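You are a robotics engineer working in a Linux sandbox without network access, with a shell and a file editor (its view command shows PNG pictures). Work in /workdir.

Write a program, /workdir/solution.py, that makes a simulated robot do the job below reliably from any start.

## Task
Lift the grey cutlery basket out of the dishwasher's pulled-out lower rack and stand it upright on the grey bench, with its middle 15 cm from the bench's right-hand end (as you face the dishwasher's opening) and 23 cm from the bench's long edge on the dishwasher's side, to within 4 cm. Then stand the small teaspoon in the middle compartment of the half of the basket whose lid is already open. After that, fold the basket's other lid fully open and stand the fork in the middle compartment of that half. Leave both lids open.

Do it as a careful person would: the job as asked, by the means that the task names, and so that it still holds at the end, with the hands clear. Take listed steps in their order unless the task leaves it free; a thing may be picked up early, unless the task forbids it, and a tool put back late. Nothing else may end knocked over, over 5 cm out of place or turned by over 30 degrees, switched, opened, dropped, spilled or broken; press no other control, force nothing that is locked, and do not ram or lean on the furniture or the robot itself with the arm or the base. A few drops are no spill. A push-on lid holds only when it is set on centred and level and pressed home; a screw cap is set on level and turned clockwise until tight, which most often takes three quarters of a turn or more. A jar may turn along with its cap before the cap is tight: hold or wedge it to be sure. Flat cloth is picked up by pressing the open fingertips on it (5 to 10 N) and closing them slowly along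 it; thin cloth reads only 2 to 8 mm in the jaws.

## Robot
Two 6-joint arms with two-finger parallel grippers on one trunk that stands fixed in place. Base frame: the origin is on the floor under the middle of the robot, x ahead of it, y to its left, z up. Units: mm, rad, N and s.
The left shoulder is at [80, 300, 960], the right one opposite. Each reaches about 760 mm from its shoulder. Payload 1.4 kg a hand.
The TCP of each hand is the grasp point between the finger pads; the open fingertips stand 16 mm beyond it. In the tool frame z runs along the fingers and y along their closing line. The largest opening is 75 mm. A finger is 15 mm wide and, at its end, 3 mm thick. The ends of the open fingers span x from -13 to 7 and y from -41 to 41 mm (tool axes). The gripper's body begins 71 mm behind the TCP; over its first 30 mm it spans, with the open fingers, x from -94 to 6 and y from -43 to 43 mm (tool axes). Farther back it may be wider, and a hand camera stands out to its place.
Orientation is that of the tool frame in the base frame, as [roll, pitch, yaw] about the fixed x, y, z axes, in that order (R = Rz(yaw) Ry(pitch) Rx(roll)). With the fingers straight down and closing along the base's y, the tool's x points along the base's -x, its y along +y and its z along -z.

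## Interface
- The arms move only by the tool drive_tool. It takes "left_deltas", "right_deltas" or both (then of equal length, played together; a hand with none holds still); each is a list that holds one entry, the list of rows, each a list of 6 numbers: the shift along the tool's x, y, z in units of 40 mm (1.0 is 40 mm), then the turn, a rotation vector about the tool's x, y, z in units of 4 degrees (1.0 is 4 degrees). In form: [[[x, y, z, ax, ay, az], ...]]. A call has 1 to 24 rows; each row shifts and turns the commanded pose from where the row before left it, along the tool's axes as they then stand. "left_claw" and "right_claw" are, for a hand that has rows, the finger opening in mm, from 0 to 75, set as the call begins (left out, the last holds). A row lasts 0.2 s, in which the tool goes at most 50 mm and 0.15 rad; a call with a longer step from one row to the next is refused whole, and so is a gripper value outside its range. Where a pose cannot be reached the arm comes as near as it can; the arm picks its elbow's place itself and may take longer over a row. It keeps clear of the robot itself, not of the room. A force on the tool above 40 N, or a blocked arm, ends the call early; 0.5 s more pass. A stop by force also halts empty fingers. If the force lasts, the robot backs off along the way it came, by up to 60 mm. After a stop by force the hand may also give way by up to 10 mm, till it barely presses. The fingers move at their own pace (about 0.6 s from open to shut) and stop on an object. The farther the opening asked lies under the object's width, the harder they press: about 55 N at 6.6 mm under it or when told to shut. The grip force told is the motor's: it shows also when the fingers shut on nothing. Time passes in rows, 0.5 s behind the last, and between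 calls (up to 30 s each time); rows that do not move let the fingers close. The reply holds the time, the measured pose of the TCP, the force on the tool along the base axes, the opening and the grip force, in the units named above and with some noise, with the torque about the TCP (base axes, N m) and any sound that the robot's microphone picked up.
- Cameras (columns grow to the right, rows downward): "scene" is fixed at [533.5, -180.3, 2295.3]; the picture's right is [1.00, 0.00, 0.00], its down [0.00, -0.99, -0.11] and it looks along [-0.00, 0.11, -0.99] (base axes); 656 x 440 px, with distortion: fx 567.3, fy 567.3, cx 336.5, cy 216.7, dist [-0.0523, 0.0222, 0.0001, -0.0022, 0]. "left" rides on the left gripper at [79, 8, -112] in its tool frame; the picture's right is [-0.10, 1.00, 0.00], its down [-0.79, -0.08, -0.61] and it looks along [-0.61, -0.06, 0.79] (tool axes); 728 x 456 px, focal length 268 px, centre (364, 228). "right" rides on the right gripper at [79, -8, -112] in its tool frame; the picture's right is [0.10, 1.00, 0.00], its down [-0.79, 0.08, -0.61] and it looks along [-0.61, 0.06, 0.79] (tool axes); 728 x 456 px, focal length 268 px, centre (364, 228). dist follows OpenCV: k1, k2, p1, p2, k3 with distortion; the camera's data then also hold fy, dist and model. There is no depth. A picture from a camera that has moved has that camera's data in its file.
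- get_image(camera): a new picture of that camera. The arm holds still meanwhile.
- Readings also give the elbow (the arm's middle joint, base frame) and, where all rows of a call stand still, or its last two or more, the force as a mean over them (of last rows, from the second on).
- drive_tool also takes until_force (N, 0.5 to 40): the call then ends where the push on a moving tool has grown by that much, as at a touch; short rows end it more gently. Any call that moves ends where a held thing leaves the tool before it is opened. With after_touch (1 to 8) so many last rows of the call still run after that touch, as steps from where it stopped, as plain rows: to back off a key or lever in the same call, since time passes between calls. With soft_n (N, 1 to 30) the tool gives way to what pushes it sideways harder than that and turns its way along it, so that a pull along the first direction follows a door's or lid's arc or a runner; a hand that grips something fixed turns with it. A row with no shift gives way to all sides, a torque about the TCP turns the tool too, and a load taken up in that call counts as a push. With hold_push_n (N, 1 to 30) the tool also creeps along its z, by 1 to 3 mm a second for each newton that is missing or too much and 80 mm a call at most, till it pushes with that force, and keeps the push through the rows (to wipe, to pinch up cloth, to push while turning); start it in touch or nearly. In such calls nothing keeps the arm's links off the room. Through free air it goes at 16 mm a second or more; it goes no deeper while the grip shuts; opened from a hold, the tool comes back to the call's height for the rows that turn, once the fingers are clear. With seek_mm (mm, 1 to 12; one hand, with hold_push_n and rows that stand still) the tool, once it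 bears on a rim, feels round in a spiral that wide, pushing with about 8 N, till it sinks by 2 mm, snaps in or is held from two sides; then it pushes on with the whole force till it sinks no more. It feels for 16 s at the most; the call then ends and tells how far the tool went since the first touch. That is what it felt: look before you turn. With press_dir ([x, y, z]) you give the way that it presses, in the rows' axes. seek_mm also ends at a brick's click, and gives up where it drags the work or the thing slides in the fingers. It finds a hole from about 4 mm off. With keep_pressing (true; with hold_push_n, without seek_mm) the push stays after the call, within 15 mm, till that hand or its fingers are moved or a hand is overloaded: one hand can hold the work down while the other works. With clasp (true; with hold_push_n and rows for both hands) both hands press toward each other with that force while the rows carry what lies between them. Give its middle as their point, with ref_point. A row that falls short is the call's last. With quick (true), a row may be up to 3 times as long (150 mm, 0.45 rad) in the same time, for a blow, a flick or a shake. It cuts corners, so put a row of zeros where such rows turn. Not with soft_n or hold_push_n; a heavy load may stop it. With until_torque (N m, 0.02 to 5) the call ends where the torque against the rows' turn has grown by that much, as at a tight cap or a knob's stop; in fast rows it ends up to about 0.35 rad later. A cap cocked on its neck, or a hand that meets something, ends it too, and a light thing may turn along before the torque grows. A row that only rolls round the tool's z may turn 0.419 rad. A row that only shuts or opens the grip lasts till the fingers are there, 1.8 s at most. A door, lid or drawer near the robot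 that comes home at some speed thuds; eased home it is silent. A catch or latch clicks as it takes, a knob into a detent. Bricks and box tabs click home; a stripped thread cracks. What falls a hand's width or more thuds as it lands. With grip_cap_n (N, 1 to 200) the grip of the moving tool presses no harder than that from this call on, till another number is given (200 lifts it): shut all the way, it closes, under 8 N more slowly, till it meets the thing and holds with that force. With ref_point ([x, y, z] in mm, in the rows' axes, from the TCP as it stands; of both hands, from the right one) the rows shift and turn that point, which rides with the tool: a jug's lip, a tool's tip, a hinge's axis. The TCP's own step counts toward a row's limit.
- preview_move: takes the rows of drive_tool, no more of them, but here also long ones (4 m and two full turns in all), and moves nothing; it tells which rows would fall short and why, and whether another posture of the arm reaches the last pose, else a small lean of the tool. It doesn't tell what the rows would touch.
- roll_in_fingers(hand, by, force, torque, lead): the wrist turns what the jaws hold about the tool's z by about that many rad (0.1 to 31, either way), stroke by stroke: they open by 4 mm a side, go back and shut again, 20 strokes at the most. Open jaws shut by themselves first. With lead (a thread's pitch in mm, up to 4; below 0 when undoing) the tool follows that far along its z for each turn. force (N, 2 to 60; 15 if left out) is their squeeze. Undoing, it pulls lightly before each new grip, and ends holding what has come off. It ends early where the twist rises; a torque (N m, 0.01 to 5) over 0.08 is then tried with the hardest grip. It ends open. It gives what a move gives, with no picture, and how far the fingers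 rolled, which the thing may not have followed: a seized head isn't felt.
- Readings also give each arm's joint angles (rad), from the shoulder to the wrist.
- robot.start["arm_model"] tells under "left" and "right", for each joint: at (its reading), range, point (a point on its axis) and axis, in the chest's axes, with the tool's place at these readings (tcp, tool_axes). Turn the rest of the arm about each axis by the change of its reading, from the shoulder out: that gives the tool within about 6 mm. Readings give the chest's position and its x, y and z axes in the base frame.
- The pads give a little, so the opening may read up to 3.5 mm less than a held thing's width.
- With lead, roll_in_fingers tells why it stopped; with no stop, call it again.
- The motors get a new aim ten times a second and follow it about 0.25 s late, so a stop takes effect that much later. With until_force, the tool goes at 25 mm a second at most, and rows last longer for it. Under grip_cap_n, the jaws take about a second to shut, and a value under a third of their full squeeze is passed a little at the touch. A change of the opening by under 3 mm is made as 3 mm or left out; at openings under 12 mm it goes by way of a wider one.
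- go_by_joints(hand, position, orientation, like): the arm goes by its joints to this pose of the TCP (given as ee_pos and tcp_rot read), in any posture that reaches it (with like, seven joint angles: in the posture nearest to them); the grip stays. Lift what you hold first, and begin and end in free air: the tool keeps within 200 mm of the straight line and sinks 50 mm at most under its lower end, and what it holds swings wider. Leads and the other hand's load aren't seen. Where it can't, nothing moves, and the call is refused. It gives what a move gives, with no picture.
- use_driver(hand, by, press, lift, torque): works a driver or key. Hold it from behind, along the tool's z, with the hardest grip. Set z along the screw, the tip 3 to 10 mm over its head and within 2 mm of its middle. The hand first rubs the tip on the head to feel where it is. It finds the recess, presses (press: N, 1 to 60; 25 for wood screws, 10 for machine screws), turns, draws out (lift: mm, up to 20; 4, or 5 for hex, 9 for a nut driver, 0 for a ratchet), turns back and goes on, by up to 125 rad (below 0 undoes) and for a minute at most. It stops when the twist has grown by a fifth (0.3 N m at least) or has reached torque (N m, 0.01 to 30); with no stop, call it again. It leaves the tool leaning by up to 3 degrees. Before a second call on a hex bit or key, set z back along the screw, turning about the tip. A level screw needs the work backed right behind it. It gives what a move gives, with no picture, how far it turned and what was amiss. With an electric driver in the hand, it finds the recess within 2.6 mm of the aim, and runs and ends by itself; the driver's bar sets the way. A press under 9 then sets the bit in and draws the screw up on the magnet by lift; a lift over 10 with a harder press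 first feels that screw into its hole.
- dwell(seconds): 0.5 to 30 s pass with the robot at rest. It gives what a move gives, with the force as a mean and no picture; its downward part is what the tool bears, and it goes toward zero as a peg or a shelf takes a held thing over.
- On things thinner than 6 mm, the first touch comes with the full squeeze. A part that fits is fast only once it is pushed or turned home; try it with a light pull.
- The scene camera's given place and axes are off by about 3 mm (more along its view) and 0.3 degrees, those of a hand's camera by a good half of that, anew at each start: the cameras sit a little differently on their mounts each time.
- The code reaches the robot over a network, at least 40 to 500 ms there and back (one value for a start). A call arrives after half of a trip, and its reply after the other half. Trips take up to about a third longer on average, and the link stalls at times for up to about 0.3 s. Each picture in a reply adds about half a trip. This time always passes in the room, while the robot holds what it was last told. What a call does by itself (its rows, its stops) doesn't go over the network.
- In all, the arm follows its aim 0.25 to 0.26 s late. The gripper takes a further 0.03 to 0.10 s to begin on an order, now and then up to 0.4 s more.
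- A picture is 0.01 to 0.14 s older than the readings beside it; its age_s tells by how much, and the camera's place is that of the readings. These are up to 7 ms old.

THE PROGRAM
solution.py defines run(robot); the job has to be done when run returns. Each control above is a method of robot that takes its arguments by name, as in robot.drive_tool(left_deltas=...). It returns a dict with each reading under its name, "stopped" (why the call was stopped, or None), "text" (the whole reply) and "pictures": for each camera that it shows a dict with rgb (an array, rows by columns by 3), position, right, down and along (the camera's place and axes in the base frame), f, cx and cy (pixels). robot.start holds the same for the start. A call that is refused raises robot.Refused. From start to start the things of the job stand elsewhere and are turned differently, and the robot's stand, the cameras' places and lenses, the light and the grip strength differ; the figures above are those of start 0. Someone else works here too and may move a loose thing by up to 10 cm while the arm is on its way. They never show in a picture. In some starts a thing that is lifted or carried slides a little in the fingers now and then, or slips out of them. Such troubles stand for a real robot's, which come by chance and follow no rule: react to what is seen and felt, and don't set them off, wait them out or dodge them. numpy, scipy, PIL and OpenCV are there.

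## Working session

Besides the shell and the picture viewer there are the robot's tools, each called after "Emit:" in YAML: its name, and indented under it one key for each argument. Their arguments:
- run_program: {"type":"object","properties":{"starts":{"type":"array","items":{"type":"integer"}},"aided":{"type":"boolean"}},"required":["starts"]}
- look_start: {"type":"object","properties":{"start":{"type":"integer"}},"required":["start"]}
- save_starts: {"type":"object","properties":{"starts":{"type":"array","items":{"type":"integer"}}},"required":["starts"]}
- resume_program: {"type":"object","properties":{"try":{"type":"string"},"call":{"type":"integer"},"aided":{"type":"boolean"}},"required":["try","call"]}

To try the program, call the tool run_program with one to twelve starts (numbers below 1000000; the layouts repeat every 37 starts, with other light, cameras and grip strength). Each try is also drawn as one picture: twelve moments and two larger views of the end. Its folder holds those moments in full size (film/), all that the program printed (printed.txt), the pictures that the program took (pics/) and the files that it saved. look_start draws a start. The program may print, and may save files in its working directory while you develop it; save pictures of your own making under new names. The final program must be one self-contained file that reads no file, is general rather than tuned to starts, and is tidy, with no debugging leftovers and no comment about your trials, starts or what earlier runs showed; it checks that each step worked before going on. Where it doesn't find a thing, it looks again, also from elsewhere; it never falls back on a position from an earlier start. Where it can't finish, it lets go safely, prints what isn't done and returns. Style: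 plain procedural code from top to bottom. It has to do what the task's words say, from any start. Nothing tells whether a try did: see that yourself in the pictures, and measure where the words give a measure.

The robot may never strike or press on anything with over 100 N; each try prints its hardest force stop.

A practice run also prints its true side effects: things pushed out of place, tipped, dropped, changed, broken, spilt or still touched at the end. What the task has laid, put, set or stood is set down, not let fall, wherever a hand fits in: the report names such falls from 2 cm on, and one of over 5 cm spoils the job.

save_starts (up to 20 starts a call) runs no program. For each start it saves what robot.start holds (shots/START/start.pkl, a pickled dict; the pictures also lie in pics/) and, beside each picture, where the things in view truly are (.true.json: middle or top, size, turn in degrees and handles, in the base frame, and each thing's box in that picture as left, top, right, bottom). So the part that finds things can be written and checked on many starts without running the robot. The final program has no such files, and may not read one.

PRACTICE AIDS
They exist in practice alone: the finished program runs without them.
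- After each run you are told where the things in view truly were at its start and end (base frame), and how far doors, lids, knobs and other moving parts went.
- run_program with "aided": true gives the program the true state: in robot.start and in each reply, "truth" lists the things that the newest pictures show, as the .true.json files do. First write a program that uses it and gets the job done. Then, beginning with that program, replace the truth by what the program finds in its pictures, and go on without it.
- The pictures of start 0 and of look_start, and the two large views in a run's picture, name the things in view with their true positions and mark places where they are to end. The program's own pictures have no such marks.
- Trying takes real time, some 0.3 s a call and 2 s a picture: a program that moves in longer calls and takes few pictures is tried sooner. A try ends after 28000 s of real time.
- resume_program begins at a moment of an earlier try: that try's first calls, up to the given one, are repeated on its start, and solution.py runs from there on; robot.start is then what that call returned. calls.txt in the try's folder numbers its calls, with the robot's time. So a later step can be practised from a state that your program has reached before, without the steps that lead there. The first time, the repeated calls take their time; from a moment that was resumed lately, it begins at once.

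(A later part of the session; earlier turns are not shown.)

```bash
cd /workdir && cat parts/60_cutlery* parts/90_run* dev/log_tail.py
```

```text
# ---------------------------------------------------------------- the cutlery

def piece_grips(places, slopes):
    """Tool poses in a lying piece's frame, with the fingertips and nothing else on the bench at places along it.

    The fingers point toward the head and down by the slopes.
    """
    place, slope, roll = combinations(places, np.array(slopes) * DEG, [np.pi, 0])
    grips = pose_of(np.c_[place, 0 * place, 7 * np.abs(np.cos(slope))], pointing(0 * slope, slope, roll)) @ pose_of(-FINGERTIP)
    balls = hand_balls(0)[16:]
    return grips[(apply_each(grips, balls[:, :3])[..., 2] - balls[:, 3]).min(1) > 3]


def end_grips(name):
    """Grips near the handle's end, from which the piece can be lowered into the basket."""
    return piece_grips(END_GRIPS[name], [56, 48, 64, 74])


def relay_grips(name):
    """Grips for laying the piece elsewhere."""
    return piece_grips(RELAY_GRIPS[name], [48, 56, 64, 74, 82, 90, 98, 106, 116, 124, 132])


def head_of(name):
    return CUTLERY[name][-1] * [1, 0, 1]


def pick_marks(hand, name, places, grips):
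    """Marks for taking or laying the piece at each place with each grip; at a pinch the fingers may push the other piece aside."""
    poses, skip = (places[:, None] @ grips).reshape(-1, 4, 4), CUTLERY if WORLD['setbacks'] > 3 else [name]
    return ease(hand, raised(poses, (-12, 40, 90)), obstacles(hand, skip=('bench', *skip)), 50).reshape(len(places), -1)


def poised(name, poses):
    """Tool poses from which the piece goes into the basket: over its half's rim, well away from lid and handle."""
    return shifted(poses, WORLD['basket'][:3, :3] @ [25 * HALF[name], 0, 150])


def plan_standing(hand, name, grip, rounds=3):
    """The mark and the tool's pose in the basket's frame at which the piece, so gripped, stands best in its compartment.

    A try tells how the piece leans and is turned, and where its head is; each round scatters new tries round the best ones.
    The head is aimed at the outer part of the compartment, because it tends to droop inward in the fingers.
    It counts against a pose if the hand's camera does not see the piece or the basket's handle on the way.
    """
    random, boxes, load = np.random.default_rng(0), obstacles(hand, skip=('bench',)), carried(name, grip)
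    low, high = np.array([[-0.35, -0.35, -3.5, 46, -10, 7], [0.35, 0.35, 3.5, 58, 10, 17]])
    tries = random.uniform(low, high, (2500, 6))
    for done in range(rounds + 1):
        rot = spin(tries[:, :3] * [1, 1, 0]) @ turn(2, tries[:, 2]) @ turn(1, np.pi / 2)
        poses = WORLD['basket'] @ pose_of(tries[:, 3:] * [HALF[name], 1, 1] - rot @ head_of(name), rot) @ grip
        ways = np.concatenate([raised(poses, range(0, 126, 25)), poised(name, poses[:, None])], 1) if done else poses[:, None]
        marks = ease(hand, ways, boxes, 24, load) - 5 * ~handle_in_view(hand, poised(name, poses)) - 3 * (grip[2, 0] < 0)
        best = np.argsort(10 * np.square(tries[:, :2]).sum(1) - 0.15 * tries[:, 3] + 0.2 * tries[:, 5] - marks)[:8]
        scatter = random.normal(size=(12, 8, 6)) * np.linspace(0, 0.8 ** done, 12)[:, None, None] * [0.08, 0.08, 0.25, 4, 5, 3]
        tries = np.clip(tries[best] + scatter, low, high).reshape(-1, 6)
    return marks[best[0]], inv(WORLD['basket']) @ poses[best[0]]


def standing_options(name):
    """(mark, hand, grip) for the ways to stand the piece in the basket that are about as good as the best, which is first."""
    options = [(plan_standing(hand, name, grip)[0], hand, grip) for hand in SIDE for grip in end_grips(name)]
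    options.sort(key=lambda option: -option[0])
    return [option for option in options if option[0] > min(options[0][0] - 1.5, 9)]


def sight_held_piece(hand):
    """Looks how the piece sits in the hand, and notes that if it shows clearly; gives the picture."""
    name, grip = ARM[hand]['holds'], ARM[hand]['grip']
    check_grip(hand, name)
    cam = look(hand)
    tool = cam['pose'] @ inv(ARM[hand]['mount'])
    pose, strength = track_piece(cam, name, tool @ inv(grip), apply(grip, FINGERTIP), [7, 1.5, 0.5, 0.01, 0.004, 0.025])
    change = inv(tool @ inv(grip)) @ pose  #D
    print('in hand', round(float(strength), 2), change[:3, 3], spin_vector(change[:3, :3]) / DEG)  #D
    if strength > 0.4:
        note_hold(hand, name, inv(pose) @ tool)
    return cam


def pick_up(hand, name, hold, skew=np.eye(4)):
    """Takes the piece from the bench."""
    park(other(hand))
    lying, grip = WORLD['lying'][name], skew @ hold
    over = shifted(lying @ grip, [0, 0, 70])
    set_claw(hand, 75)
    cam = look_from(hand, (over @ ARM[hand]['mount'])[:3, 3], apply(lying, CUTLERY[name][[0, -1]] * [1.1, 0, 1]), joints_to_reach(hand, over))
    finds = [pose for merit, kind, pose in find_cutlery(cam, lying[:3, 3], 130, 7) if kind == name and merit > 0.22]
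    if not finds:
        del WORLD['lying'][name]
        raise Setback('the %s is not where it was' % name)
    WORLD['lying'][name] = lying = finds[0]
    print(name, 'seen', lying[:3, 3], heading(lying[:, 0]) / DEG)  #D
    if pick_marks(hand, name, lying[None], grip[None]).max() < 0:
        raise Setback('the %s cannot be taken that way' % name)
    travel(hand, shifted(lying @ grip, [0, 0, 45]), claw=50)
    glide(hand, shifted(lying @ grip, [0, 0, 24]), step=12, within=1.5)
    lying, strength = track_piece(look(hand), name, WORLD['lying'].pop(name), np.zeros(3), [4, 3, 1.5, 1e-3, 1e-3, 0.03])
    print(name, 'tracked', lying[:3, 3], heading(lying[:, 0]) / DEG, strength)  #D
    if strength < 0.06:
        raise Setback('the %s is not where it was' % name)
    glide(hand, shifted(lying @ grip, [0, 0, 14]), step=12, within=1.5)
    sink_to_touch(hand, 48, BENCH_TOP + grip[2, 3])
    show(hand, 'touch')  #D
    take_hold(hand, name, hold)
    print('sits', (inv(lying) @ tool_now(hand))[:3, 3], grip[:3, 3], NOW[hand + '_opening'])  #D
    glide(hand, shifted(tool_aimed(hand), [0, 0, 80]), step=12)
    sight_held_piece(hand)


def lay_down(hand, place):
    name, pose = ARM[hand]['holds'], place @ ARM[hand]['grip']
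    travel(hand, shifted(pose, [0, 0, 60]))
    glide(hand, shifted(pose, [0, 0, 22]), step=12)
    check_grip(hand, name)
    sink_to_touch(hand, 60, pose[2, 3])
    let_go(hand, 40)
    WORLD['lying'][name] = place
    glide(hand, shifted(tool_aimed(hand), [0, 0, 70]), step=15, within=None)


def taking_marks(hand, name):
    """For each relay grip, the best mark for taking the piece where it lies, and the skew at which the hand comes for it.

    The closing fingers turn the piece by that skew and may roll it over, so a skew never gets a good mark.
    """
    lying, grips, angles = WORLD['lying'][name], relay_grips(name), np.arange(-45, 46, 15)[:, None]
    tips = (grips @ pose_of(FINGERTIP))[:, :3, 3]
    skews = upright(tips, angles * DEG) @ pose_of(-tips)
    marks = pick_marks(hand, name, lying[None], (skews @ grips).reshape(-1, 4, 4)).reshape(len(angles), -1)
    room = room_to_stand(name, lying @ skews.reshape(-1, 4, 4)).reshape(marks.shape)
    marks = np.minimum(marks, np.where(angles, 11, 36)) - 0.1 * np.abs(angles) - np.maximum(min(room_to_stand(name, lying[None])[0], 5) - room, 0)
    return marks.max(0), skews[marks.argmax(0), range(len(grips))]


def best_relay(name, places, ready):
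    """The mark, hand, grip, skew and place for laying the piece at one of the places; ready marks each for what follows."""
    lying, grips, plans = WORLD['lying'][name], relay_grips(name), []
    awkward = 8 * np.abs(grips[:, 0, 2]) + 3 * ((grips @ pose_of(FINGERTIP))[:, 0, 3] > -40) + whim(len(grips))
    for hand in SIDE:
        taking, skews = taking_marks(hand, name)
        laying = np.minimum(pick_marks(hand, name, places, grips), 36)
        marks = np.minimum(np.minimum(taking, laying), ready[:, None])
        worth = marks + 0.3 * (taking + laying) + 0.7 * np.minimum(ready, 50)[:, None] - awkward - 100 * (marks < 3)
        place, grip = np.unravel_index(np.argmax(worth - 0.02 * norm(places[:, None, :3, 3] - lying[:3, 3], axis=2)), worth.shape)
        plans.append((marks[place, grip], hand, grips[grip], skews[grip], places[place]))
    return max(plans, key=lambda plan: plan[0])


def free_places(name, step, turn_step):
    """Poses on the bench with room for the piece."""
    x, y, yaw = combinations(np.arange(60, 480, step), np.arange(60, 700, step), np.arange(0, 360, turn_step) * DEG)
    places = WORLD['bench'] @ upright(np.c_[x, y, 0 * x], yaw)
    return places[room_to_stand(name, places) > 36]


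def ready_places(name, options):
    """The places from which one of the options takes the piece most easily, and their marks."""
    places = free_places(name, 15, 5)
    marks = np.max([pick_marks(hand, name, places, grip[None])[:, 0] for _, hand, grip in options[:3]], 0)
    best = np.argsort(-marks)[:150]
    return places[best], marks[best]


def plan_relay(name, places, ready):
    """Like best_relay; where no grip will do for that, for a place on the way."""
    direct = best_relay(name, places, ready)
    if direct[0] > min(10, 0.5 * ready.max()):
        return direct
    midway, grips = free_places(name, 60, 30), relay_grips(name)
    onward = [np.minimum(pick_marks(hand, name, midway, grips), np.minimum(pick_marks(hand, name, places, grips), ready[:, None]).max(0))
              for hand in SIDE]
    return max(direct, best_relay(name, midway, np.max(onward, (0, 2)) - 4), key=lambda plan: plan[0])


def make_room(name, first_stand):
    """Lays the piece elsewhere if the basket would be set down on it, or would make it hard to take."""
    later = {'basket': WORLD['stand'], 'lids': BOTH_OPEN, 'standing': {'teaspoon': -1} if name == 'fork' else {}}
    feet, balls = (inv([first_stand, WORLD['stand']]), np.array([(81, 113, 30)] * 2)), balls_of(name)[:, :3]
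    room = box_distance(feet, apply(WORLD['lying'][name], balls)).min()
    now = max(taking_marks(hand, name)[0].max() for hand in SIDE)
    then = max(supposing(later, taking_marks, hand, name)[0].max() for hand in SIDE)
    print('room for', name, now, then, room)  #D
    if room < 12 or then < min(now - 5, 18):
        places = supposing(later, free_places, name, 60, 30)
        ready = np.max([supposing(later, pick_marks, hand, name, places, relay_grips(name)) for hand in SIDE], (0, 2))
        free = np.minimum(room_to_stand(name, places), box_distance(feet, apply_each(places, balls)).min(1))
        mark, hand, grip, skew, place = best_relay(name, places, np.minimum(ready, free) - 10)
        print('early relay', name, mark, hand, place[:3, 3], heading(place[:, 0]) / DEG, grip[:3, 2], heading(skew[:, 0]) / DEG)  #D
        if mark > (0 if room < 12 else then):
            pick_up(hand, name, grip, skew)
            lay_down(hand, place)
        elif room < 0:
            raise Setback('the %s lies where the basket is to stand' % name)


def poise_piece(hand):
    """Brings the held piece over its compartment; gives the tool's pose in the basket's frame at which it will stand there."""
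    name = ARM[hand]['holds']
    within_basket = plan_standing(hand, name, ARM[hand]['grip'])[1]
    measure_basket(hand, poised(name, WORLD['basket'] @ within_basket))
    check_grip(hand, name)
    travel(hand, poised(name, WORLD['basket'] @ within_basket))
    cam = sight_held_piece(hand)
    if handle_in_view(hand, tool_now(hand)[None])[0]:
        confirm_basket(cam)
    mark, within_basket = plan_standing(hand, name, ARM[hand]['grip'], 6)
    print('standing', mark, within_basket[:3, 3])  #D
    if mark < -3 or NOW[hand + '_opening'] < ON_EDGE:
        raise Setback('the %s does not fit in as it is held' % name)
    travel(hand, poised(name, WORLD['basket'] @ within_basket), within=None)
    glide(hand, shifted(WORLD['basket'] @ within_basket, [0, 0, 135]), step=12)
    if handle_in_view(hand, tool_now(hand)[None])[0]:
        note_basket(look(hand))
    return within_basket


def put_in_basket(hand):
    """Lowers the held piece, head first, to the floor of its compartment and leaves it there."""
    name = ARM[hand]['holds']
    within_basket = poise_piece(hand)
    check_grip(hand, name)
    pose = WORLD['basket'] @ within_basket
    for height in (125, 90, 50, 15):
        glide(hand, shifted(pose, [0, 0, height]), step=10, within=1.5 if height > 50 else None)
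        show(hand, 'foot %s' % apply(inv(WORLD['basket']) @ held_pose(hand), head_of(name)))  #D
        if lag(hand) > 12:
            raise Setback('the %s meets something on its way in' % name)
    slipped = NOW[hand + '_opening'] < EMPTY
    if not slipped:
        sink_to_touch(hand, 56, pose[2, 3])
        foot = apply(inv(WORLD['basket']) @ held_pose(hand), head_of(name))
        show(hand, 'touch %s' % foot)  #D
        if (np.abs(foot - [41 * HALF[name], 0, 7]) > [38, 28, 19]).any():
            raise Setback('the %s is not on the floor of its compartment' % name)
    let_go(hand, 24)
    glide(hand, shifted(pose, [0, 0, 125]), step=10, within=None)
    if not (slipped and find_piece(name)):
        WORLD['standing'][name] = HALF[name]


def stand_piece(name):
    """Sees to it that the piece stands in the middle compartment of its half."""
    relaid = False
    for _ in range(4):
        if name in WORLD['standing']:
            return
        if name not in WORLD['lying'] and not find_piece(name):
            raise Setback('the %s is not to be seen on the bench' % name)
        place_basket()
        options = standing_options(name)
        marks = np.minimum([pick_marks(hand, name, WORLD['lying'][name][None], grip[None]).max() for _, hand, grip in options], 30)
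        print(name, 'options', ' '.join('%.0f%s%.0f/%.0f%s' % (m, h[0], np.arcsin(-g[2, 2]) / DEG, apply(g, FINGERTIP)[0], 'u' if g[2, 0] < 0 else '') for m, h, g in options), np.array(marks))  #D
        able = marks > (3 if relaid else 12)
        if able.any():
            _, hand, grip = options[np.argmax(marks + 2 * np.array([option[0] for option in options]) + whim(len(options)) + 100 * able)]
            pick_up(hand, name, grip)
            put_in_basket(hand)
        else:
            mark, hand, grip, skew, place = plan_relay(name, *ready_places(name, options))
            print('relay', name, mark, hand, place[:3, 3], heading(place[:, 0]) / DEG, grip[:3, 2], heading(skew[:, 0]) / DEG)  #D
            if mark < 0:
                del WORLD['lying'][name]
                raise Setback('the %s is out of reach' % name)
            pick_up(hand, name, grip, skew)
            lay_down(hand, place)
            relaid = True
    raise Setback('the %s is not in the basket' % name)
# ---------------------------------------------------------------- the job

def get_bearings():
    """Surveys the room, calibrates both arms, and notes where the cutlery lies."""
    survey()
    for hand in SIDE:
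        look(hand)
    for name in CUTLERY:
        if name not in WORLD['lying']:
            find_piece(name)


def check_the_end():
    """Makes sure that the lids are still open and the basket in its place."""
    for half in (1, -1):
        open_lid(half)
    place_basket()


def recover():
    for hand in SIDE:
        for _ in range(3):
            try:
                come_free(hand)
                break
            except Exception as trouble:
                print('While coming free:', trouble)


def attempt(step, *args):
    """Runs a step, and after a setback again; tells whether it was done."""
    for setbacks in range(10):
        WORLD['setbacks'] = setbacks
        try:
            step(*args)
            return True
        except Exception as trouble:
            print('Setback:', trouble)
            _note(trouble)  #D
            recover()
    return False


def run(robot):
    NOW.update(robot.start)
    WORLD.update(robot=robot, aside=0, lying={}, standing={}, lids={1: 0, -1: LID_OPEN})
    for hand in SIDE:
        mount = inv(read_pose(hand)) @ camera_of(robot.start, hand)['pose']
        ARM[hand] = {'offset': np.zeros(6), 'sightings': [], 'mount': mount, 'claw': 75, 'holds': None, 'load': NO_LOAD, 'trail': []}
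        rest_where_it_is(hand)
    steps = [('find the dishwasher, the basket and the bench', get_bearings),
             ('stand the basket on the bench', place_basket),
             ('see that the first lid is open', open_lid, -1),
             ('stand the teaspoon in the basket', stand_piece, 'teaspoon'),
             ('open the second lid', open_lid, 1),
             ('stand the fork in the basket', stand_piece, 'fork'),
             ('check the result', check_the_end)]
    while steps and attempt(*steps[0][1:]):
        steps.pop(0)
    for hand in SIDE:
        attempt(park, hand)
    print('Not done: ' + '; '.join(step[0] for step in steps) if steps else 'Done.')


# ---- development only
import pickle as _pickle, traceback as _tb
np.set_printoptions(precision=1, suppress=True, linewidth=170)
_LOG = []
class _Spy:
    def __init__(s, robot): s.r = robot; s.start = robot.start; s.Refused = robot.Refused; s.n = 0
    def __getattr__(s, name):
        def call(**k):
            r = getattr(s.r, name)(**k); s.n += 1
            import copy, sys
            f = sys._getframe(1); where = []
            while f and f.f_code.co_name != 'run': where.append(f.f_code.co_name); f = f.f_back
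            _LOG.append(dict(n=s.n, call=name, args=k, reply=r, now={a: b for a, b in NOW.items() if a not in ('pictures', 'truth')}, arm=copy.deepcopy(ARM), world=copy.deepcopy({a: b for a, b in WORLD.items() if a != 'robot'}), where=where[::-1]))
            return r
        return call
def show(hand, tag=''):
    T, A = tool_now(hand), tool_aimed(hand)
    print(len(_LOG), tag, hand[0], 't', NOW['t'], 'p', T[:3, 3], 'err', T[:3, 3] - A[:3, 3], spin_vector(T[:3, :3] @ A[:3, :3].T) / DEG, 'F', NOW[hand + '_force'], 'open', NOW[hand + '_opening'])
_SEEN = []
def _note(trouble):
    print('   at call', len(_LOG), 't', NOW['t'], [f.name for f in _tb.extract_tb(trouble.__traceback__)][1:])
    _SEEN.append(str(trouble)[:32])
    if not isinstance(trouble, (Setback, WORLD['robot'].Refused)) or _SEEN.count(_SEEN[-1]) >= 5: raise trouble
_run = run
def run(robot):
    try: _run(_Spy(robot))
    except Exception: print(_tb.format_exc())
    finally: _pickle.dump((robot.start, _LOG), open('log.pkl', 'wb'))
```

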